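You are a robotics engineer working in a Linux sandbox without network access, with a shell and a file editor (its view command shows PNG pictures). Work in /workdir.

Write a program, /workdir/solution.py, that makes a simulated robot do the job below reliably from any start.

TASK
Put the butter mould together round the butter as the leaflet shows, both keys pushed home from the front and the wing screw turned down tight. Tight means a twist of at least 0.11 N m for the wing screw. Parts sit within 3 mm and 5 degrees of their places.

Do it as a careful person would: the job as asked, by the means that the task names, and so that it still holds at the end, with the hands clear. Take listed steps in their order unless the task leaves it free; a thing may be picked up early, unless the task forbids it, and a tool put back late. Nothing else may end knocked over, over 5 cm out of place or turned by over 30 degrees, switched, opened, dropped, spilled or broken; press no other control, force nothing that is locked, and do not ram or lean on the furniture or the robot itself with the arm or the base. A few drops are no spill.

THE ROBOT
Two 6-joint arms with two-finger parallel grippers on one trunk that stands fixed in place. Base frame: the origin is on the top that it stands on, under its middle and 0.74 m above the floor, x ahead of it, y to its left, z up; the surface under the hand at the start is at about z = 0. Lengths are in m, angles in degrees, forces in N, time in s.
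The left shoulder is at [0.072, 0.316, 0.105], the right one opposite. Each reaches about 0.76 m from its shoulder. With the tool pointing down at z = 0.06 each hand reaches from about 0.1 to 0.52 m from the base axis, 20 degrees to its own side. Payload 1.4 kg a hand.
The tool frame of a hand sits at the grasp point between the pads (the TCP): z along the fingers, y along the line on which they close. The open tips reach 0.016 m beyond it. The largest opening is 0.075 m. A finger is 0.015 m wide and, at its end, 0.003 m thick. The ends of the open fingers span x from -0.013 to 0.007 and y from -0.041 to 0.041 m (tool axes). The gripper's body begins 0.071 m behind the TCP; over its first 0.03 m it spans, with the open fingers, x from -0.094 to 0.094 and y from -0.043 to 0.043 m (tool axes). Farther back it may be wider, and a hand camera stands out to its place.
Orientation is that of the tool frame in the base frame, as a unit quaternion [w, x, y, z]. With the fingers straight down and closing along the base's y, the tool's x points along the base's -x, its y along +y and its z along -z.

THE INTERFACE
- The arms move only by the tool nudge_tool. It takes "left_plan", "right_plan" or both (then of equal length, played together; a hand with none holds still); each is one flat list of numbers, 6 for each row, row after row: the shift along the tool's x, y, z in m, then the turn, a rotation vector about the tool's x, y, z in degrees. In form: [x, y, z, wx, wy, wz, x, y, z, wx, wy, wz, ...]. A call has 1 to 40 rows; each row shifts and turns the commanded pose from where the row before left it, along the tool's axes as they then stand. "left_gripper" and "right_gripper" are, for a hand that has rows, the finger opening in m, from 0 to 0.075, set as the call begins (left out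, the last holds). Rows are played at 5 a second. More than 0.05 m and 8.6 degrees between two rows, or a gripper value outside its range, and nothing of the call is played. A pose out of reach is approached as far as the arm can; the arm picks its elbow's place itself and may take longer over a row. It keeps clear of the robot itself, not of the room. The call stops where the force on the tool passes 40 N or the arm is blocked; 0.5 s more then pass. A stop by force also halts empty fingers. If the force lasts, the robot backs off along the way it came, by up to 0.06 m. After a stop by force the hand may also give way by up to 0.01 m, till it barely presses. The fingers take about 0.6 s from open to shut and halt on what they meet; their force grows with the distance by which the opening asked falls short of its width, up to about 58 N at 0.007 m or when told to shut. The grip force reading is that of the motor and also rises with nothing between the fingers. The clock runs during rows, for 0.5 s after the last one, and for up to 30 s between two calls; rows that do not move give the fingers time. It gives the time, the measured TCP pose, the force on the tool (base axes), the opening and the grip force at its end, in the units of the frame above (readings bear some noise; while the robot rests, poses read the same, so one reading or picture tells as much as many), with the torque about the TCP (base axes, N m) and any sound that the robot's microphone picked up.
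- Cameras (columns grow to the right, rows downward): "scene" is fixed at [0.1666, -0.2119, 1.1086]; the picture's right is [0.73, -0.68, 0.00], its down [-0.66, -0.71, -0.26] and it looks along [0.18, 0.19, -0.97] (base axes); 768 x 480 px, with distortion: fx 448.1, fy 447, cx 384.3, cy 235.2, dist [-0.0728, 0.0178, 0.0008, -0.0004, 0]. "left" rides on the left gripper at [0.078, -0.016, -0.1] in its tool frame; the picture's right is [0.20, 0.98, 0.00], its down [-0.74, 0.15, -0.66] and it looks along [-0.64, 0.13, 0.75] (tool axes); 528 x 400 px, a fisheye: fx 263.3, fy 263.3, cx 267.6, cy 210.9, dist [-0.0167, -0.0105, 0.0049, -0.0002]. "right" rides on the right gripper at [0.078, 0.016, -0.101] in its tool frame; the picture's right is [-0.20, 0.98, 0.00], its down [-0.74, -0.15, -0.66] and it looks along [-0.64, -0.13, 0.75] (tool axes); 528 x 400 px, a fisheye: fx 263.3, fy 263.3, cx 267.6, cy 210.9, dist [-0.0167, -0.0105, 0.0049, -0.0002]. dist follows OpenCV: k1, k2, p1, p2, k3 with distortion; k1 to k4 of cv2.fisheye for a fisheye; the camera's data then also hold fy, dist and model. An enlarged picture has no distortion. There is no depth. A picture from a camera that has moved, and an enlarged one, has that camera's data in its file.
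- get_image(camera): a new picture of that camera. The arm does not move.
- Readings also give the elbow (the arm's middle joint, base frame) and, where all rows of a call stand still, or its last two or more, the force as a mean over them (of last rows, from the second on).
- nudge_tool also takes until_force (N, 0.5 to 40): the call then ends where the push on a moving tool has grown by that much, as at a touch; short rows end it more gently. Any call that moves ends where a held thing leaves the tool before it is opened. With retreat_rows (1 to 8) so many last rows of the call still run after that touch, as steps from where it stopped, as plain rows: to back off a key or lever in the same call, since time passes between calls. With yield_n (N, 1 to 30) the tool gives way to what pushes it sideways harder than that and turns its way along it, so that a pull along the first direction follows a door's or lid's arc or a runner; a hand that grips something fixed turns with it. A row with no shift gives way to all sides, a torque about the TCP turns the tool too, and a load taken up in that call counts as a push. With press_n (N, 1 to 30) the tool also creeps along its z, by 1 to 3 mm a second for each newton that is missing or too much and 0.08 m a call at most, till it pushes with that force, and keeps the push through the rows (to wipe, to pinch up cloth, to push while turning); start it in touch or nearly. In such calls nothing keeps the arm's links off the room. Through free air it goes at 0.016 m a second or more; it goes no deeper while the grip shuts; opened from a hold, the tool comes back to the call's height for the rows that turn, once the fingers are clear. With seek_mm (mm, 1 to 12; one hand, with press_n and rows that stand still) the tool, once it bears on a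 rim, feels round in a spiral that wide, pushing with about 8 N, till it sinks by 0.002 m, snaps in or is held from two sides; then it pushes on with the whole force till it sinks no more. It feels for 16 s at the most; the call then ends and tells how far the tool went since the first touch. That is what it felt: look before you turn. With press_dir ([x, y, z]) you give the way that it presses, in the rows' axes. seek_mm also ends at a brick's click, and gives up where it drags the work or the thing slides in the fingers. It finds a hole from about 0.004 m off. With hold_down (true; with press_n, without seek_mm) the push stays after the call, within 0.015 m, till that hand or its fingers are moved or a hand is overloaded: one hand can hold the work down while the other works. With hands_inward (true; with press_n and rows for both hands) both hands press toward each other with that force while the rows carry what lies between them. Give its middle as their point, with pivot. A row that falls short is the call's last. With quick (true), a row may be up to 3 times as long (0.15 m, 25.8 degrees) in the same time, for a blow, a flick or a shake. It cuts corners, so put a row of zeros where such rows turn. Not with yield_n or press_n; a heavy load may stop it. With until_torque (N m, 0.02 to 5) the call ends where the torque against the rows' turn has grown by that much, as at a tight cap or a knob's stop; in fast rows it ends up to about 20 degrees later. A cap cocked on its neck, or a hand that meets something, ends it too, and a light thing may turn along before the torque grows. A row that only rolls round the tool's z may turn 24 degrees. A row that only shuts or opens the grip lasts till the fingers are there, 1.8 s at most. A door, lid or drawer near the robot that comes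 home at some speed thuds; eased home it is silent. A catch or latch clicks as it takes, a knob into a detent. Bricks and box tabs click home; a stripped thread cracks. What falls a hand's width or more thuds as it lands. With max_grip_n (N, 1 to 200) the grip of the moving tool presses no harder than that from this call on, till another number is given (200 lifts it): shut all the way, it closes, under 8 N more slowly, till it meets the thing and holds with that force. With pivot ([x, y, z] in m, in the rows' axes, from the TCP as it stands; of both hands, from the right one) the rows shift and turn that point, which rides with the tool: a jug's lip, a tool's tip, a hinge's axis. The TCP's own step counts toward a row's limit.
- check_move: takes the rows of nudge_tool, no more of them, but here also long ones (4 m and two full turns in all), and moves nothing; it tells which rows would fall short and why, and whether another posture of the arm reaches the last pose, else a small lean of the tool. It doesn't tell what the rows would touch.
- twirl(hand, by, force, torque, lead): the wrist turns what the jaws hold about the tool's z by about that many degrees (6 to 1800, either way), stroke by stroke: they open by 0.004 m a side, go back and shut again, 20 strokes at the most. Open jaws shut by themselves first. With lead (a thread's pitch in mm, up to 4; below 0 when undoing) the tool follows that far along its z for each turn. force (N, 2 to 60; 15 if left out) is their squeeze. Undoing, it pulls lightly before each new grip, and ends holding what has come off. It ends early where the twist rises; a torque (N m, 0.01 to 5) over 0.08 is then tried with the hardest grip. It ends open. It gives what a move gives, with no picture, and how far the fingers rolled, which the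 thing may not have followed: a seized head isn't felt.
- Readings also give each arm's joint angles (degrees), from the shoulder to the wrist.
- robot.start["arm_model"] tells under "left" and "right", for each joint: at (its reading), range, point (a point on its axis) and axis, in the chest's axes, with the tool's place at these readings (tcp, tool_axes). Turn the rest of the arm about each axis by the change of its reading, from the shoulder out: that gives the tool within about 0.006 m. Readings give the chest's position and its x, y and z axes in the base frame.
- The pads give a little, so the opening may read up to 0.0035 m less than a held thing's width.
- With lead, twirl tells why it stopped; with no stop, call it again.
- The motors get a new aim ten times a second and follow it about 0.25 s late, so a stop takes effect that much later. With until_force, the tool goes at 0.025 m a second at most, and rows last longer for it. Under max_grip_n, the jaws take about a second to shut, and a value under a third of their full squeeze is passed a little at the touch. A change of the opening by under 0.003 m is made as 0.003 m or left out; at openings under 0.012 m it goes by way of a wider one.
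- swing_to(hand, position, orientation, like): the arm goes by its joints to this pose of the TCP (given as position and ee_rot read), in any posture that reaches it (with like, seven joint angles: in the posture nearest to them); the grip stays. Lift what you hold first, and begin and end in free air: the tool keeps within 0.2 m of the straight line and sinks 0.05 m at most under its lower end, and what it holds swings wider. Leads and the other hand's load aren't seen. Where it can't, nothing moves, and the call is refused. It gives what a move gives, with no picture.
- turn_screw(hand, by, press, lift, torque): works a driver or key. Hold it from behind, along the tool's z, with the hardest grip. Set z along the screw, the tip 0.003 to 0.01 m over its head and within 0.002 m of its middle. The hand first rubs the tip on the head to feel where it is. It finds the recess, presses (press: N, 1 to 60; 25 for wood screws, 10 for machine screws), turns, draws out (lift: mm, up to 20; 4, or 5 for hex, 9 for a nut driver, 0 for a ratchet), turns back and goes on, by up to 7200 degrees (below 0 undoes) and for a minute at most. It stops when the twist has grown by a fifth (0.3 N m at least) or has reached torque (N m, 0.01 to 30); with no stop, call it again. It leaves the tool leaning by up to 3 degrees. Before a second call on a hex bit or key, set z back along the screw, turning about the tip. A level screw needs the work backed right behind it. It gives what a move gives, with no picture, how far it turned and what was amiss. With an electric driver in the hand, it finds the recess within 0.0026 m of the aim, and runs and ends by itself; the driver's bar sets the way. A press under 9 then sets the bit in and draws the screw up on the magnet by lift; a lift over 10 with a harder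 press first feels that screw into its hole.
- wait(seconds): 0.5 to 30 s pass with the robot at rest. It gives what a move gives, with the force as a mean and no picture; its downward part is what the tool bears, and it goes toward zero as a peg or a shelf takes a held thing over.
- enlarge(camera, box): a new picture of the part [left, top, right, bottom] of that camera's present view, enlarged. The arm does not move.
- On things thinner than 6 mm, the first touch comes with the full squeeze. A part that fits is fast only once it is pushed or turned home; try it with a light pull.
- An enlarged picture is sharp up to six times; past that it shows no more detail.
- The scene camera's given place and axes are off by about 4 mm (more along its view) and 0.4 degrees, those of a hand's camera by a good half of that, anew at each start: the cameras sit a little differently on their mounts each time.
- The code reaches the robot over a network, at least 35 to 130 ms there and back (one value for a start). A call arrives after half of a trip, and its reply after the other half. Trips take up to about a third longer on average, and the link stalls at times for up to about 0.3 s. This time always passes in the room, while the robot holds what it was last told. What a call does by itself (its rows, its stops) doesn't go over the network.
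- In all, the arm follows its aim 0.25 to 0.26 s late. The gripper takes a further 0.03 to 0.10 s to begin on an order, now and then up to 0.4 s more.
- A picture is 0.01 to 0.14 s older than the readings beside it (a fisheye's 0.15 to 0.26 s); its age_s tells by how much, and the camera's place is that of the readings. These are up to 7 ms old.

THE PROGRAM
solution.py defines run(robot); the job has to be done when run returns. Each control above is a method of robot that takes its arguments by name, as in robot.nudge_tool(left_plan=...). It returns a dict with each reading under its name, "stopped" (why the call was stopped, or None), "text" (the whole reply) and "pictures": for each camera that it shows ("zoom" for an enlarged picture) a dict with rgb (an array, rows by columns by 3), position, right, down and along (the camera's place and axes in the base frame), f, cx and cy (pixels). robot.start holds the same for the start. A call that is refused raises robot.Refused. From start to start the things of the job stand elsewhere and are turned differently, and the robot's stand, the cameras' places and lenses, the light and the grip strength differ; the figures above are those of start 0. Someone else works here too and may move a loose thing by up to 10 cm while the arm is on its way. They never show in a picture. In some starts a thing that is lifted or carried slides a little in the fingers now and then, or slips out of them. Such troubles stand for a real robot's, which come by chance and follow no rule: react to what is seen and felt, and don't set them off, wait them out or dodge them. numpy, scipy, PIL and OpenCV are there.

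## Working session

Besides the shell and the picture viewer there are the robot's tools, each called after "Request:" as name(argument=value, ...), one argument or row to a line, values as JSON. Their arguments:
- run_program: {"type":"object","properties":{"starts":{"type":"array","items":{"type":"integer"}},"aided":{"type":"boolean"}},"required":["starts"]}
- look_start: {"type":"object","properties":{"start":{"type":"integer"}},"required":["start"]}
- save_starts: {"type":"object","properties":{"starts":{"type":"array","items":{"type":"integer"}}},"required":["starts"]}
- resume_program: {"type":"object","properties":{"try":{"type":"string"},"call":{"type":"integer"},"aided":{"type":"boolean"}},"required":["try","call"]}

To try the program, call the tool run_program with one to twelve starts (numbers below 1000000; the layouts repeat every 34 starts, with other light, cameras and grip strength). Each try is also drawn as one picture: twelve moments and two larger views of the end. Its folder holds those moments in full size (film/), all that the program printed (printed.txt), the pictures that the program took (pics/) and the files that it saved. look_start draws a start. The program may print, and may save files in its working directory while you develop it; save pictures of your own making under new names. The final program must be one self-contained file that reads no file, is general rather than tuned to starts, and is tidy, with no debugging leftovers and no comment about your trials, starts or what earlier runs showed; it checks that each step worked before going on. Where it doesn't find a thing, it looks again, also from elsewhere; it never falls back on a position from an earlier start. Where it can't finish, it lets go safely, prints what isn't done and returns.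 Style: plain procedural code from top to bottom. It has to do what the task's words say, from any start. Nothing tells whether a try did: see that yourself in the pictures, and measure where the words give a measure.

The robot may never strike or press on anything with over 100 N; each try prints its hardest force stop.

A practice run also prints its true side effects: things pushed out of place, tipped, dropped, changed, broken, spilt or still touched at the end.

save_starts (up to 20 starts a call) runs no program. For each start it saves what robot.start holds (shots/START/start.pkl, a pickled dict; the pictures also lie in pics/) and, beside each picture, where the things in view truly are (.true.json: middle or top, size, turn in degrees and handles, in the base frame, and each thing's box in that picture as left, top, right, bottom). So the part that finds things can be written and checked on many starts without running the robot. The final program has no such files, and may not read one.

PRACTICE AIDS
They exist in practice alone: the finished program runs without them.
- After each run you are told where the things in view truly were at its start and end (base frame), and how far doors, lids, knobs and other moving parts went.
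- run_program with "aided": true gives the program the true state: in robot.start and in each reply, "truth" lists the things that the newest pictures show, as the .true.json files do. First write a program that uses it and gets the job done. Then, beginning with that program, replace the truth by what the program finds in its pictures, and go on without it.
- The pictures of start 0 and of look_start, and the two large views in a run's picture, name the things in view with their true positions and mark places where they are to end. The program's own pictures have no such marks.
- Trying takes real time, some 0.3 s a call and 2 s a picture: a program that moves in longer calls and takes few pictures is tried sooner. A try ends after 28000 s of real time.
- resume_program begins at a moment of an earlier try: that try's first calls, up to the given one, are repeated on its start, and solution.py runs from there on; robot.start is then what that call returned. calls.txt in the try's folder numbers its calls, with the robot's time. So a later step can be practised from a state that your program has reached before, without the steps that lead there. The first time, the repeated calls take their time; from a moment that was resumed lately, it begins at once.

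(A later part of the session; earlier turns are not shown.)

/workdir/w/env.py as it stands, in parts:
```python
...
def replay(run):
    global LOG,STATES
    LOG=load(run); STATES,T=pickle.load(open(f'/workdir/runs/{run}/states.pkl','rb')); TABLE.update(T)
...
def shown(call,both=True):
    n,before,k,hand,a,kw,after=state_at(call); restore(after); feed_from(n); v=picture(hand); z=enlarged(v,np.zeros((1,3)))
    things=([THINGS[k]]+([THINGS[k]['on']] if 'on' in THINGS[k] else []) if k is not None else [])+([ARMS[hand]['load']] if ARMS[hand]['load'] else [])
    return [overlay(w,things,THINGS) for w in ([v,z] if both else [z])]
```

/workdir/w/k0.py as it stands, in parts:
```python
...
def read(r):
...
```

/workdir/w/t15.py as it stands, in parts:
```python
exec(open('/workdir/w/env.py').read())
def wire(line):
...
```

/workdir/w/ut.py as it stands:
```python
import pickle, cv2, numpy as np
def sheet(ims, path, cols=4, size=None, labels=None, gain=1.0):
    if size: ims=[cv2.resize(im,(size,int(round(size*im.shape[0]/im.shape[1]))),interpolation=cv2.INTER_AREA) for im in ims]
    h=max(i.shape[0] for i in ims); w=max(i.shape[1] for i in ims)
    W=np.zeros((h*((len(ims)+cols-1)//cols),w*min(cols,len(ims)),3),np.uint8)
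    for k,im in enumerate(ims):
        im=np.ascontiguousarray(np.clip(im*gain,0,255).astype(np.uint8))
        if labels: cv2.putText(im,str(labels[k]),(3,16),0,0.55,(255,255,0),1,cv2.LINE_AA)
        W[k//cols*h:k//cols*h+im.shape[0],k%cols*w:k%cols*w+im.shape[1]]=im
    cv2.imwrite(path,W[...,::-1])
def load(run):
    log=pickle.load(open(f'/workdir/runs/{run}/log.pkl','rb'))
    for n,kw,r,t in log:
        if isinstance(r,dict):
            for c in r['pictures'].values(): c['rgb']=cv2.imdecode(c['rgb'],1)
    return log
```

Request:
run_program(
  starts=[1,7,3,6],
)

```text
start 1: the program ran to its end; ended at 115 s after 68 calls; force stops 0; side effects: mould pattern is still touched; picture: runs/018_start1/film.png
truly, at the start (base frame, m): mould base middle [0.418, 0.166, 0.078], turned -81.0 degrees; pattern block middle [0.217, -0.008, 0.006], turned 123.0 degrees; block of butter middle [0.484, -0.076, 0.021], turned -95.0 degrees; pressing block middle [0.401, -0.253, 0.017], turned 21.0 degrees; long side middle [0.395, 0.463, 0.037], turned -93.0 degrees; end board middle [0.316, 0.467, 0.033], turned -93.0 degrees; wooden key middle [0.275, -0.137, 0.009], turned -126.0 degrees; long side middle [0.435, 0.46, 0.037], turned -93.0 degrees; end board middle [0.355, 0.465, 0.033], turned -93.0 degrees; wooden key middle [0.276, -0.322, 0.009], turned 69.0 degrees; bridge bar middle [0.578, 0.242, 0.008], turned 77.0 degrees; wing screw middle [0.477, 0.458, 0.032], turned -93.0 degrees; drying block middle [0.397, 0.463, 0.01], turned -93.0 degrees; butter slab middle [0.484, -0.076, 0.003], turned -95.0 degrees; leaflet middle [0.67, -0.143, 0.133], turned -90.0 degrees
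truly, at the end (base frame, m): mould base middle [0.414, 0.154, 0.078], turned -56.0 degrees; pattern block middle [0.344, 0.167, 0.069], turned 124.0 degrees; block of butter middle [0.484, -0.076, 0.021], turned -95.0 degrees; pressing block middle [0.401, -0.253, 0.017], turned 21.0 degrees; long side middle [0.395, 0.463, 0.037], turned -93.0 degrees; end board middle [0.316, 0.467, 0.033], turned -93.0 degrees; wooden key middle [0.275, -0.137, 0.009], turned -126.0 degrees; long side middle [0.435, 0.46, 0.037], turned -93.0 degrees; end board middle [0.355, 0.465, 0.033], turned -93.0 degrees; wooden key middle [0.276, -0.322, 0.009], turned 69.0 degrees; bridge bar middle [0.578, 0.242, 0.008], turned 77.0 degrees; wing screw middle [0.477, 0.458, 0.032], turned -93.0 degrees; drying block middle [0.397, 0.463, 0.01], turned -93.0 degrees; butter slab middle [0.484, -0.076, 0.003], turned -95.0 degrees
CRASH Trouble('the base is not where it was') | run:1705 > run:1618 > finish:1610 > fit_part:1556 > insert:1519 > check_sight:1391
calls 69 real s 165 cpu 29

start 7: the program ran to its end; ended at 606 s after 513 calls; force stops 0; side effects: mould bridge is still touched; picture: runs/018_start7/film.png
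truly, at the start (base frame, m): mould base middle [0.388, 0.151, 0.078], turned 90.0 degrees; pattern block middle [0.389, -0.073, 0.006], turned -134.0 degrees; block of butter middle [0.482, -0.06, 0.021], turned -97.0 degrees; pressing block middle [0.452, -0.23, 0.017], turned 105.0 degrees; long side middle [0.45, 0.434, 0.037], turned -92.0 degrees; end board middle [0.37, 0.437, 0.033], turned -92.0 degrees; wooden key middle [0.281, -0.076, 0.009], turned -84.0 degrees; long side middle [0.49, 0.432, 0.037], turned -92.0 degrees; end board middle [0.41, 0.435, 0.033], turned -92.0 degrees; wooden key middle [0.392, -0.367, 0.009], turned 130.0 degrees; bridge bar middle [0.176, 0.122, 0.008], turned -109.0 degrees; wing screw middle [0.532, 0.431, 0.032], turned -92.0 degrees; drying block middle [0.451, 0.434, 0.01], turned -92.0 degrees; butter slab middle [0.482, -0.06, 0.003], turned -97.0 degrees; leaflet middle [0.681, -0.088, 0.133], turned -97.0 degrees
truly, at the end (base frame, m): mould base middle [0.343, 0.125, 0.078], turned 60.0 degrees; block of butter middle [0.343, 0.126, 0.06], turned -120.0 degrees; pressing block middle [0.344, 0.125, 0.093], turned 60.0 degrees; long side middle [0.315, 0.141, 0.056], turned -120.0 degrees; end board middle [0.371, 0.172, 0.06], turned 150.0 degrees; wooden key middle [0.281, -0.076, 0.009], turned -84.0 degrees; long side middle [0.371, 0.109, 0.056], turned 60.0 degrees; end board middle [0.316, 0.078, 0.06], turned 150.0 degrees; wooden key middle [0.392, -0.367, 0.009], turned 130.0 degrees; bridge bar middle [0.336, 0.133, 0.166], turned -120.0 degrees; wing screw middle [0.531, 0.431, 0.032], turned -92.0 degrees; butter slab middle [0.482, -0.06, 0.003], turned -97.0 degrees; drying block middle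 [0.451, 0.434, 0.01], turned -92.0 degrees; leaflet middle [0.681, -0.088, 0.133], turned -97.0 degrees
CRASH Trouble('the base is not where it was') | run:1705 > run:1618 > finish:1610 > fit_part:1556 > insert:1525 > align:1487 > check_sight:1391
calls 514 real s 846 cpu 52

start 3: the program ran to its end; ended at 480 s after 389 calls; force stops 0; side effects: none; picture: runs/018_start3/film.png
truly, at the start (base frame, m): mould base middle [0.427, 0.103, 0.078], turned -163.0 degrees; pattern block middle [0.514, -0.143, 0.006], turned -89.0 degrees; block of butter middle [0.339, -0.143, 0.021], turned 94.0 degrees; pressing block middle [0.441, -0.317, 0.017], turned 161.0 degrees; long side middle [0.452, 0.367, 0.037], turned -84.0 degrees; end board middle [0.372, 0.359, 0.033], turned -84.0 degrees; wooden key middle [0.182, -0.159, 0.009], turned -92.0 degrees; long side middle [0.491, 0.371, 0.037], turned -84.0 degrees; end board middle [0.412, 0.363, 0.033], turned -84.0 degrees; wooden key middle [0.318, -0.362, 0.009], turned 80.0 degrees; bridge bar middle [0.137, 0.028, 0.008], turned -69.0 degrees; wing screw middle [0.533, 0.376, 0.032], turned -84.0 degrees; drying block middle [0.453, 0.367, 0.01], turned -84.0 degrees; butter slab middle [0.348, -0.097, 0.003], turned -88.0 degrees; leaflet middle [0.697, -0.275, 0.133], turned -91.0 degrees
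truly, at the end (base frame, m): mould base middle [0.276, 0.142, 0.078], turned 109.0 degrees; block of butter middle [0.276, 0.142, 0.06], turned -71.0 degrees; pressing block middle [0.277, 0.143, 0.093], turned -71.0 degrees; long side middle [0.246, 0.132, 0.056], turned 109.0 degrees; end board middle [0.258, 0.194, 0.06], turned -161.0 degrees; wooden key middle [0.182, -0.159, 0.009], turned -92.0 degrees; long side middle [0.307, 0.153, 0.056], turned 109.0 degrees; end board middle [0.294, 0.09, 0.06], turned 19.0 degrees; wooden key middle [0.318, -0.362, 0.009], turned 80.0 degrees; bridge bar middle [0.137, 0.028, 0.008], turned -69.0 degrees; wing screw middle [0.533, 0.376, 0.032], turned -84.0 degrees; butter slab middle [0.348, -0.097, 0.003], turned -88.0 degrees; drying block middle [0.453, 0.367, 0.01], turned -84.0 degrees
CRASH Trouble('the pressing block does not sit in its place') | run:1705 > run:1618 > finish:1610 > fit_part:1560
calls 390 real s 673 cpu 32

start 6: the program ran to its end; ended at 476 s after 453 calls; force stops 0; side effects: none; picture: runs/018_start6/film.png
truly, at the start (base frame, m): mould base middle [0.423, 0.238, 0.078], turned 91.0 degrees; pattern block middle [0.149, 0.122, 0.006], turned 91.0 degrees; block of butter middle [0.33, 0.02, 0.021], turned -95.0 degrees; pressing block middle [0.429, -0.121, 0.017], turned 167.0 degrees; long side middle [0.388, 0.552, 0.037], turned -69.0 degrees; end board middle [0.313, 0.523, 0.033], turned -69.0 degrees; wooden key middle [0.187, -0.004, 0.009], turned 162.0 degrees; long side middle [0.425, 0.566, 0.037], turned -69.0 degrees; end board middle [0.35, 0.537, 0.033], turned -69.0 degrees; wooden key middle [0.221, -0.161, 0.009], turned -154.0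 degrees; bridge bar middle [0.238, 0.247, 0.008], turned -97.0 degrees; wing screw middle [0.464, 0.58, 0.032], turned -69.0 degrees; drying block middle [0.389, 0.552, 0.01], turned -69.0 degrees; leaflet middle [0.631, -0.056, 0.133], turned -92.0 degrees; butter slab middle [0.33, 0.02, 0.003], turned -95.0 degrees
truly, at the end (base frame, m): mould base middle [0.454, 0.276, 0.078], turned -121.0 degrees; pressing block middle [0.455, 0.275, 0.093], turned -121.0 degrees; long side middle [0.482, 0.259, 0.056], turned -121.0 degrees; end board middle [0.426, 0.228, 0.06], turned 149.0 degrees; wooden key middle [0.187, -0.004, 0.009], turned 162.0 degrees; long side middle [0.427, 0.292, 0.056], turned -121.0 degrees; end board middle [0.483, 0.322, 0.06], turned 149.0 degrees; wooden key middle [0.221, -0.161, 0.009], turned -154.0 degrees; bridge bar middle [0.238, 0.247, 0.008], turned -97.0 degrees; wing screw middle [0.464, 0.58, 0.032], turned -69.0 degrees; drying block middle [0.389, 0.552, 0.01], turned -69.0 degrees; butter slab middle [0.33, 0.02, 0.003], turned -95.0 degrees; leaflet middle [0.631, -0.056, 0.133], turned -92.0 degrees
CRASH Trouble('the pressing block does not sit in its place') | run:1705 > run:1618 > finish:1610 > fit_part:1560
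calls 454 real s 745 cpu 35
```

```bash
cd /workdir; cat > sl <<'E'
#!/bin/sh
grep -E "pick|slip|STOPPED" /workdir/runs/$1/trace.txt | awk '/pick/{printf "%s %s ", substr($3,1,1), $4} /slip/{sub(/.*load /,""); print} /STOP/{print "STOP"}' | sed 's/  */ /g; s/\[ /[/g; s/ \]/]/g; s/slip //; s/\/[0-9]* / /' | awk '{printf "%s; ", $0} END{print ""}'
E
chmod +x sl; for s in 7 3 6; do grep mount runs/018_start$s/trace.txt; ./sl 018_start$s; done; ./tr 018_start1 3;  ./tr 018_start7 8; ./tr 018_start3 4; ./tr 018_start6 4; cat > w/t.py <<'E'
exec(open('/workdir/w/env.py').read())
ims=[]
for r,c,b in (('018_start1',67,0),('018_start7',512,0),('018_start3',388,1),('018_start6',452,1)):
    replay(r); ims.append(shown(c)[b])
sheet(ims,'w/a.png',2,480)
E
python3 w/t.py
```

```text
   6 mount [ 4.27  2.74 -3.63 -0.21 -0.21 -0.03]
  10 mount [-0.25  0.46 -0.42 -0.19 -0.01  0.26]
l pattern m0.59 [-0.9 1.4 -5.5] [5. -3.9 0.6]; m0.61 [-0.9 1.4 -5.4] [5. -3.7 0.5]; l pattern m0.87 [0.4 0. 0.3] [0. -0.1 -0.2]; r butter m0.71 [0.5 -0.2 4.2] [-0. -0.2 -0.]; m0.67 [0.1 -0.1 4.2] [-0.1 0.1 -0.1]; l butter m0.73 [0.6 0.2 -0.7] [0.1 0.4 -0.1]; l side m0.67 [-1.5 0. -0.5] [-0. -0.4 -0.]; l side m0.68 [-0.8 -0.5 -6.6] [-0.1 0.2 -0.2]; l end m0.66 [-0.8 0.4 1.] [0.3 0.3 -0.3]; l end m0.64 [-2.5 0. -4.8] [0. 3.2 -0.1]; r press m0.79 [1.9 -2. -0.2] [-0.1 0.1 0.5]; r bar m0.85 [0.7 -0. 0.2] [-0.1 -0.2 -0.3]; 
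   6 mount [ 1.53  0.09  0.44  0.13 -0.27 -0.18]
  10 mount [ 0.34 -0.42 -3.01 -0.08 -0.15  0.29]
r pattern m0.88 [-0.9 0.1 0.2] [-0.1 0.1 -0.1]; m0.84 [-0.9 0.2 0.] [0.2 -0.1 -0.]; l pattern m0.85 [-0.6 0. 0.9] [-0. -2.4 -0.1]; r butter m0.65 [-1.1 -0.2 -1.4] [0.1 -0.9 0.2]; m0.67 [-0.9 -0.3 -1.8] [0.1 -1.9 0.3]; l butter m0.80 [2.3 -0.1 8.9] [-0. 0.3 -0.]; l side m0.80 [-1.3 0.1 0.7] [0.1 0.5 -0.]; l side m0.73 [-0.4 -0.2 1.] [-0.3 0. 0.]; l end m0.74 [0.6 0.1 1.5] [0.1 -0.5 -0.]; l end m0.76 [0.4 -0. 0.9] [-0. -0.5 0.]; r press m0.76 [-0.3 0.4 0.7] [-0.3 -0.2 0.1]; 
   6 mount [ 1.35 -1.75 -3.1   0.05 -0.11 -0.13]
  10 mount [-2.31 -0.16  3.75  0.   -0.11  0.13]
l pattern m0.88 [0.6 -0.4 -0.2] [-0. -0.2 0.5]; l butter m0.80 [0.9 0.1 3.1] [-0. -0.2 -0.]; l side m0.74 [-0.8 0. 0.8] [0. 0.1 -0.]; l side m0.75 [-0.2 -0.3 1.] [-0.3 -0.1 0.1]; l end m0.74 [-0.2 -0. 0.5] [0. -0.5 0.]; l end m0.74 [1.4 -0. -0.4] [-0. -0.3 -0.]; l press m0.76 [0.1 0. 0.8] [0.1 0.2 -0.]; 
 65 insert pattern block
 68 l base m0.28/651 shift [-8.5 8.1 5.7] | load m0.66/302 off [8.5 8.7 35.] [-3.2 5.7 -2.8]
 68 TROUBLE insert the base is not where it was
 497 r base m0.79/80 shift [-0.9 -0.2 0.6] | load m0.82/370 off [-0.2 -1.7 44.5] [-0.3 0.1 -0.1]
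 500 r base m0.80/81 shift [-0.7 -1.1 0.7] | load m0.81/367 off [-0.5 -1.7 45.2] [0.1 0.3 -0.1]
 501 feed False [-1.2 0. -7.5]
 503 r base m0.77/75 shift [-1.1 0.5 0.1] | load m0.81/375 off [-0.2 -1.9 42.2] [-0.5 0.6 0.]
 507 r base m0.76/72 shift [-1.1 -1.5 -0.7] | load m0.80/371 off [0.3 -1.2 41.3] [-0.6 0.4 0.2]
 510 r base m0.78/73 shift [-0.5 -0.9 1.7] | load m0.80/369 off [-0.5 -1.4 43.6] [-0.4 0.1 0.2]
 513 r base m0.34/29 shift [-2.4 -2.3 0.3] | load m0.82/368 off [-0.1 6.7 44.5] [1.2 0.5 0.3]
 513 TROUBLE insert the base is not where it was
 382 feed True [-0.7 -0.7 -1.4]
 384 r base m0.70/701 shift [-0.5 -0.2 0.1] | load m0.82/315 off [-0. -0.7 1.3] [-0. 0.1 -0.1]
 389 r press m0.67/348 shift [-0.5 0.2 -0.4] at (-0.3,0.6,77.6,-0.3)
 389 TROUBLE fit_part the pressing block does not sit in its place
 446 feed True [-0.5 1.6 -1.2]
 448 l base m0.76/435 shift [0. -0.1 0.] | load m0.83/300 off [-1.2 -1.4 1.4] [-0.2 0.1 -0.3]
 453 l press m0.61/369 shift [0.1 -0.9 -3.1] at (2.2,-0.9,78.9,179.5)
 453 TROUBLE fit_part the pressing block does not sit in its place
```

View /workdir/w/a.png

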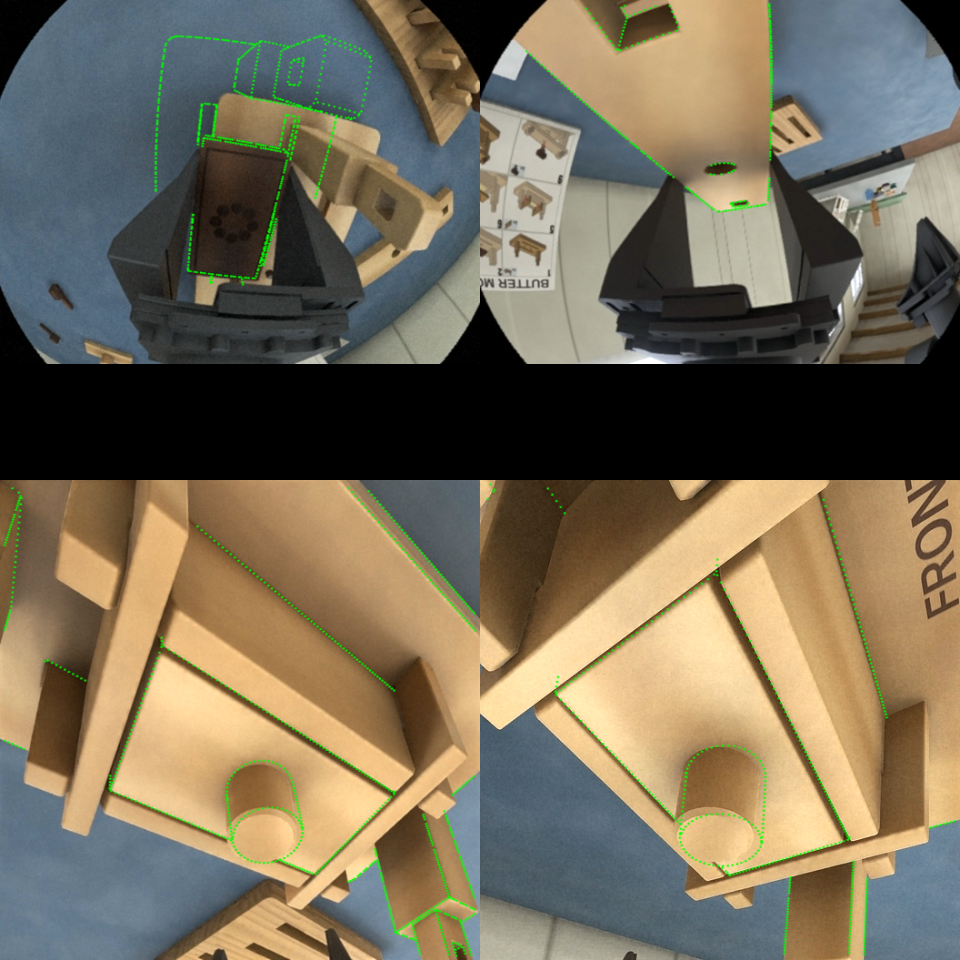

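```bash
cd /workdir && wc s/*.py && cat s/a_geo.py s/b_shapes.py
```

```text
  129   700  4435 s/a_geo.py
  154  1237  8756 s/b_shapes.py
  220  1586 11626 s/c_vision.py
  128   954  7430 s/d_find.py
  132  1129  8237 s/e_clear.py
  203  1156  9138 s/f_arm.py
  147   849  7121 s/g_survey.py
   79   521  3922 s/h_look.py
  191  1380 11040 s/i_plan.py
  219  1077  9029 s/j_moves.py
   16    40   396 s/y_run.py
   93   579  5354 s/z_log.py
 1711 11208 86484 total
import cv2
import numpy as np
from scipy.optimize import least_squares
from scipy.sparse import coo_matrix
from scipy.sparse.csgraph import dijkstra
from scipy.spatial.transform import Rotation

DEG = np.pi / 180
MM = 0.001


# ---------------------------------------------------------------- poses (4 x 4 matrices, or stacks of them)

def shift(x=0.0, y=0.0, z=0.0):
    T = np.zeros(np.broadcast(x, y, z).shape + (4, 4)) + np.eye(4)
    T[..., 0, 3], T[..., 1, 3], T[..., 2, 3] = x, y, z
    return T


def turn(axis, angle):
    i, j = {'x': (1, 2), 'y': (2, 0), 'z': (0, 1)}[axis]
    c, s = np.cos(angle), np.sin(angle)
    T = np.zeros(np.shape(angle) + (4, 4)) + np.eye(4)
    T[..., i, i], T[..., i, j], T[..., j, i], T[..., j, j] = c, -s, s, c
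    return T


def flat(x, y, yaw):
    return shift(x, y) @ turn('z', yaw)


def skew(v):
    return np.array([[0, -v[2], v[1]], [v[2], 0, -v[0]], [-v[1], v[0], 0]])


def screw_motion(twist):
    """The pose that a twist (three shifts, three turns) leads to."""
    angle, W = max(norm(twist[3:]), 1e-6), skew(twist[3:])
    a, b, c = np.sin(angle) / angle, (1 - np.cos(angle)) / angle**2, (angle - np.sin(angle)) / angle**3
    T = shift(*(np.eye(3) + b * W + c * W @ W) @ twist[:3])
    T[:3, :3] += a * W + b * W @ W
    return T


def step_of(T):
    """The shift and the rotation vector of a pose."""
    return np.r_[T[:3, 3], Rotation.from_matrix(T[:3, :3]).as_rotvec()]


def inv(T):
    return np.linalg.inv(T)


def apply(T, points):
    return points @ np.swapaxes(T[..., :3, :3], -1, -2) + (T[..., None, :3, 3] if T.ndim > 2 else T[:3, 3])


def norm(v):
    return np.linalg.norm(v, axis=-1)


def unit(v):
    return np.asarray(v, float) / (norm(v)[..., None] + 1e-12)


def yaw_of(T):
    return np.arctan2(T[..., 1, 0], T[..., 0, 0])


def wrap(angle):
    return (angle + np.pi) % (2 * np.pi) - np.pi


def grid(*axes):
    return [a.ravel() for a in np.meshgrid(*axes, indexing='ij')]


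# ---------------------------------------------------------------- the arms' kinematics

SIDE = {'left': 1.0, 'right': -1.0}
OTHER = {'left': 'right', 'right': 'left'}
ROOT = {hand: np.array([0.06, 0.3 * side, 0.105]) for hand, side in SIDE.items()}
LOW = np.array([-140, -86, -68, -88, -88, -118]) * DEG
HIGH = np.array([140, 116, 85, 88, 88, 118]) * DEG
FLANGE = shift(0.1663, 0, -0.044) @ turn('y', np.pi / 2)


def links(hand, q):
    """The frames of the six joints and, last, of the tool."""
    q = np.moveaxis(q, -1, 0)
    frames = [shift(*ROOT[hand]) @ turn('z', q[0])]
    for step, axis, angle in (((0.02, 0, 0), 'y', q[1]), ((0, 0, 0.264), 'y', q[2]), ((0.245, 0, 0.06), 'y', q[3]),
                              ((0.074, 0, 0), 'z', -q[4]), ((0, 0, 0), 'x', q[5])):
        frames.append(frames[-1] @ shift(*step) @ turn(axis, angle))
    return frames + [frames[-1] @ FLANGE]


def forward(hand, q):
    return links(hand, q)[-1]


def joints_for(hand, T):
    """The joint angles for a pose of the tool, not minding their ranges; nan where it is too far."""
    x, y, z = T[..., :3, 0], T[..., :3, 1], T[..., :3, 2]
    wrist = T[..., :3, 3] - 0.1663 * z - 0.044 * x - ROOT[hand]
    q1 = np.arctan2(wrist[..., 1], wrist[..., 0])
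    c, s = np.cos(q1), np.sin(q1)
    pitch = np.arctan2(-z[..., 2], z[..., 0] * c + z[..., 1] * s)
    q5 = np.arcsin(np.clip(z[..., 0] * s - z[..., 1] * c, -1, 1))
    up = np.stack([c * np.sin(pitch), s * np.sin(pitch), np.cos(pitch)], -1)
    q6 = np.arctan2((y * up).sum(-1), -(x * up).sum(-1))
    out, high = norm(wrist[..., :2]) - 0.02 - 0.074 * np.cos(pitch), wrist[..., 2] + 0.074 * np.sin(pitch)
    a, b, d = 0.264, np.hypot(0.245, 0.06), np.hypot(out, high)
    d = np.where((d > 0.1) & (d < a + b - 0.0001), d, np.nan)
    q2 = np.arctan2(out, high) - np.arccos((a * a + d * d - b * b) / (2 * a * d))
    q3 = np.arccos((d * d - a * a - b * b) / (2 * a * b)) - np.arctan2(0.245, 0.06)
    return np.stack([q1, q2, q3, pitch - q2 - q3, q5, q6], -1)


def leeway(q):
    """How far the joints are from the nearest end of their ranges."""
    return np.nan_to_num(np.minimum(q - LOW, HIGH - q).min(-1), nan=-1.0)


def joint_twists(hand, q):
    """The twist of each joint in the base frame, as columns."""
    frames = links(hand, q)[:6]
    axes = np.array([sign * F[:3, k] for F, k, sign in zip(frames, (2, 1, 1, 1, 2, 0), (1, 1, 1, 1, -1, 1))])
    return np.c_[np.cross([F[:3, 3] for F in frames], axes), axes].T


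# ---------------------------------------------------------------- the things' shapes, made of prisms (sizes in mm)

PRISM_AXES = {'z': np.eye(3), 'y': np.array([[1, 0, 0], [0, 0, -1], [0, 1, 0.0]]), 'x': np.array([[0, 0, 1], [1, 0, 0], [0, 1, 0.0]])}


def rect(width, height, radius=0.0, at=(0, 0)):
    points = []
    for quarter, (i, j) in enumerate(((1, 1), (-1, 1), (-1, -1), (1, -1))):
        for a in (quarter + (np.linspace(0, 1, 5) if radius else np.zeros(1))) * np.pi / 2:
            points.append((i * (width / 2 - radius) + radius * np.cos(a), j * (height / 2 - radius) + radius * np.sin(a)))
    return np.add(points, at)


def disc(radius, at=(0, 0), corners=24):
    a = np.arange(corners) * 2 * np.pi / corners
    return radius * np.c_[np.cos(a), np.sin(a)] + at


def mirrored(half):
    return np.vstack([half, np.array(half)[::-1] * (-1, 1)])


def prism(outline, low, high, axis='z', holes=(), bevel=0.0):
    loops = [np.array(outline) * MM] + [np.array(hole)[::-1] * MM for hole in holes]
    a, R = np.vstack(loops), PRISM_AXES[axis]
    corners = np.vstack([np.c_[loops[0], np.full(len(loops[0]), z * MM)] for z in (low, high)]) @ R.T
    return dict(R=R, loops=loops, a=a, b=np.vstack([np.roll(loop, -1, 0) for loop in loops]), bevel=bevel * MM,
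                low=np.append(a.min(0), low * MM), high=np.append(a.max(0), high * MM), corners=corners)


def in_outline(pr, xy):
    a, b, y = pr['a'], pr['b'], xy[:, 1:2]
    crossing = a[:, 0] + (y - a[:, 1]) * (b[:, 0] - a[:, 0]) / (b[:, 1] - a[:, 1] + 1e-15)
    return (((a[:, 1] > y) != (b[:, 1] > y)) & (xy[:, :1] < crossing)).sum(1) % 2 == 1


def inside(prisms, points):
    hit = np.zeros(len(points), bool)
    for pr in prisms:
        local = points @ pr['R']
        i = np.flatnonzero(np.all((local > pr['low']) & (local < pr['high']), 1) & ~hit)
        hit[i] = in_outline(pr, local[i, :2])
    return hit


def hidden(prisms, points, eye):
    """Whether the prisms block the sight from each point to the eye."""
    hit = np.zeros(len(points), bool)
    for pr in prisms:
        local, ray = points @ pr['R'], (eye - points) @ pr['R'] + 1e-12
        t0, t1 = (pr['low'] - local) / ray, (pr['high'] - local) / ray
        near, far = np.maximum(np.minimum(t0, t1).max(1), 0), np.minimum(np.maximum(t0, t1).min(1), 1)
        i = np.flatnonzero((near < far) & ~hit)
        if len(i):
            p, v = local[i, :2] + ray[i, :2] * near[i, None], ray[i, :2] * (far - near)[i, None]
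            e, w = pr['b'] - pr['a'], pr['a'] - p[:, None]
            det = v[:, :1] * e[:, 1] - v[:, 1:] * e[:, 0] + 1e-18
            s, u = (w[..., 0] * e[:, 1] - w[..., 1] * e[:, 0]) / det, (w[..., 0] * v[:, 1:] - w[..., 1] * v[:, :1]) / det
            hit[i] = ((s > 0) & (s < 1) & (u >= 0) & (u <= 1)).any(1) | in_outline(pr, p + v / 2)
    return hit


def edge_samples(prisms, spacing):
    """Points along the body's edges, with their direction and the normals of the two faces that meet there."""
    rows, up = [], np.array([0, 0, 1.0])
    for pr in prisms:
        low, high = up * pr['low'][2], up * pr['high'][2]
        for k, loop in enumerate(pr['loops']):
            corners = np.c_[loop, np.zeros(len(loop))]
            normals = unit(np.cross(np.roll(corners, -1, 0) - corners, up))
            bevel = 0 if k else pr['bevel']
            for a, b, n, before in zip(corners, np.roll(corners, -1, 0), normals, np.roll(normals, 1, 0)):
                for p, q, n1, n2, r in ((a + low, b + low, n, -up, bevel), (a + high, b + high, n, up, bevel),
                                        (a + low, a + high, before, n, bevel * (np.cross(before, n)[2] > 0))):
                    count = max(1, int(norm(q - p) / spacing))
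                    along = p + (q - p) * (np.arange(count)[:, None] + 0.5) / count
                    rest = np.r_[pr['R'] @ unit(q - p), pr['R'] @ n1, pr['R'] @ n2, r, n1 @ n2 > 0.86]
                    rows.append(np.c_[along @ pr['R'].T, np.tile(rest, (count, 1))])
    E = np.vstack(rows)
    round_edge = [E[:, 6:9] * np.cos(a) + np.cross(E[:, 3:6], E[:, 6:9]) * np.sin(a) for a in (np.arange(16) + 0.5) * np.pi / 8]
    solid = np.array([inside(prisms, E[:, :3] + 0.3 * MM * r) for r in round_edge])
    filled, outward = solid.sum(0), unit(-sum(r * s[:, None] for r, s in zip(round_edge, solid)))
    keep = (filled < 15) & ((filled != 8) | (E[:, 13] > 0))
    E, filled = E[keep], filled[keep]
    return dict(points=E[:, :3], along=E[:, 3:6], n1=E[:, 6:9], n2=E[:, 9:12], bevel=E[:, 12] * (filled <= 8), smooth=E[:, 13] > 0, outward=outward[keep])


def shape(colour, prisms, spacing=1.5 * MM):
    corners = np.vstack([pr['corners'] for pr in prisms])
    low, high = corners.min(0), corners.max(0)
    body = np.random.default_rng(0).uniform(low + MM, high - MM, (1500, 3))
    return dict(edge_samples(prisms, spacing), colour=colour, prisms=prisms, corners=corners, low=low, high=high, body=body[inside(prisms, body)][:48])


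def wire(corners):
    """A shape that is only a line, such as an outline that is always seen from the same side."""
    corners = np.array(corners) * MM
    points = np.vstack([np.linspace(a, b, int(norm(b - a) / (0.5 * MM)), endpoint=False) for a, b in zip(corners, corners[1:])])
    normals = np.tile((0, 0, 1.0), (len(points), 1))
    return dict(points=points, along=unit(np.diff(points, axis=0, append=corners[-1:])), n1=normals, n2=normals, outward=normals,
                bevel=np.zeros(len(points)), smooth=np.zeros(len(points), bool), colour='robot')


def base_prisms():
    grooves = [rect(151.3, 11.16, at=(0, y)) for y in (-32.03, 32.03)]
    prisms = [prism(rect(250, 140, 8.3), 0, 23.3, bevel=3.3), prism(rect(250, 140, 8.3), 23.3, 31.9, holes=grooves)]
    for side in (-1, 1):
        tenon = mirrored([(10, 115.9), (10, 153.1), (7.8, 156.5)]) + (100 * side, 0)
        prisms += [prism(rect(23.9, 31.7, at=(100 * side, 0)), 31.9, 115.9, bevel=0.7),
                   prism(tenon, -6.95, 6.95, 'y', [rect(8.4, 11.5, at=(100 * side, 137.65))], 0.7),
                   prism(disc(3.9, (30 * side, 0), 16), 31.9, 37.5), prism(disc(2.4, (30 * side, 0), 16), 37.5, 39.4)]
    return prisms


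def board_prism(kind, y=0.0, z=0.0):
    half = {'side': [(75, 0), (75, 64), (62.6, 64), (60.8, 60.8), (60.8, 35.5), (49.3, 35.5), (49.3, 60.8), (47.5, 64)],
            'end': [(24.6, 0), (26.4, 3.2), (26.4, 28.75), (37.7, 28.75), (37.7, 3.2), (39.5, 0), (52, 0), (52, 56)]}[kind]
    return prism(mirrored(half) + (0, z), -5 - y, 5 - y, 'y', bevel=0.55)


RACK_SLOTS = (('end', -81.4, 107.2), ('end', -41.4, 107.2), ('side', -1.3, 153.4), ('side', 38.7, 153.4))
RACK = [prism(rect(180, 207, 6.1), 0, 5, bevel=1.5),
        prism(rect(180, 207, 6.1), 5, 18.9, holes=[rect(length, 12.65, at=(0, y)) for _, y, length in RACK_SLOTS], bevel=0.2)]
SHAPES = {
    'base': shape('wood', base_prisms()),
    'bar': shape('wood', [prism(rect(248, 54, 6.5), 0, 16, holes=[rect(21.25, 15.17, at=(x, 0)) for x in (-100, 100)] + [disc(8.6)], bevel=0.5)]),
    'side': shape('wood', [board_prism('side')]),
    'end': shape('wood', [board_prism('end')]),
    'key': shape('walnut', [prism(rect(14, 20, at=(0, -16.5)), 0, 18, bevel=2.4), prism(mirrored([(3.45, -6.5), (3.45, 18.5), (1.85, 26.5)]), 0, 9, bevel=0.5)], MM),
    'press': shape('wood', [prism(rect(98, 52), 0, 10.1, bevel=1), prism(disc(12.9), 10.1, 34, bevel=1)]),
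    'pattern': shape('walnut', [prism(rect(98, 52), 0, 12, bevel=1)]),
    'butter': shape('butter', [prism(rect(95, 50), 0, 32, bevel=3.2)]),
    'screw': shape('walnut', [prism(rect(50, 24, 7.2, (0, 42)), -7, 7, 'y', bevel=1.6), prism(disc(13), 21.7, 30), prism(disc(7.6), 0, 21.7)], MM),
    'slab': shape('white', [prism(rect(130, 80), 0, 5, bevel=1)]),
    'rack': shape('wood', RACK),
    'full rack': shape('wood', RACK + [board_prism(kind, y, 5) for kind, y, _ in RACK_SLOTS]),
    'leaflet': shape('white', [prism([(-96.5, 0), (-85, 0), (53, 263), (50, 265)], -210, 210, 'x')], 5 * MM),
}


FINGER = wire([(6.3, 17.2, -35.2), (6.2, 7.2, -11.2), (6.2, 2.3, 16.1), (5.2, 0, 15.8), (-5.2, 0, 15.8), (-17, 0, 2.7), (-30.2, 0, -16.2)])


def gripper_prisms(gap):
    """The fingers and the gripper's body in the tool frame, a little large: they hide things from the hand's camera."""
    half = gap / MM / 2 - 0.5
    prisms = [prism(rect(104, 24, at=(-43, -78)), -46, 46, 'y')]
    for side in (-1, 1):
        wedge = np.array([(half, 17), (half, -70), (half + 25, -70), (half + 25, -48), (half + 9, -11), (half + 4, 17)]) * (side, 1)
        prisms += [prism(wedge[::side], -5, 7.5, 'x'),
                   prism([(7, 17), (-6, 17), (-18, 3), (-52, -35), (-96, -51), (-96, -70), (7, -70)], *sorted((side * half, side * (half + 4))), 'y')]
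    return prisms
```

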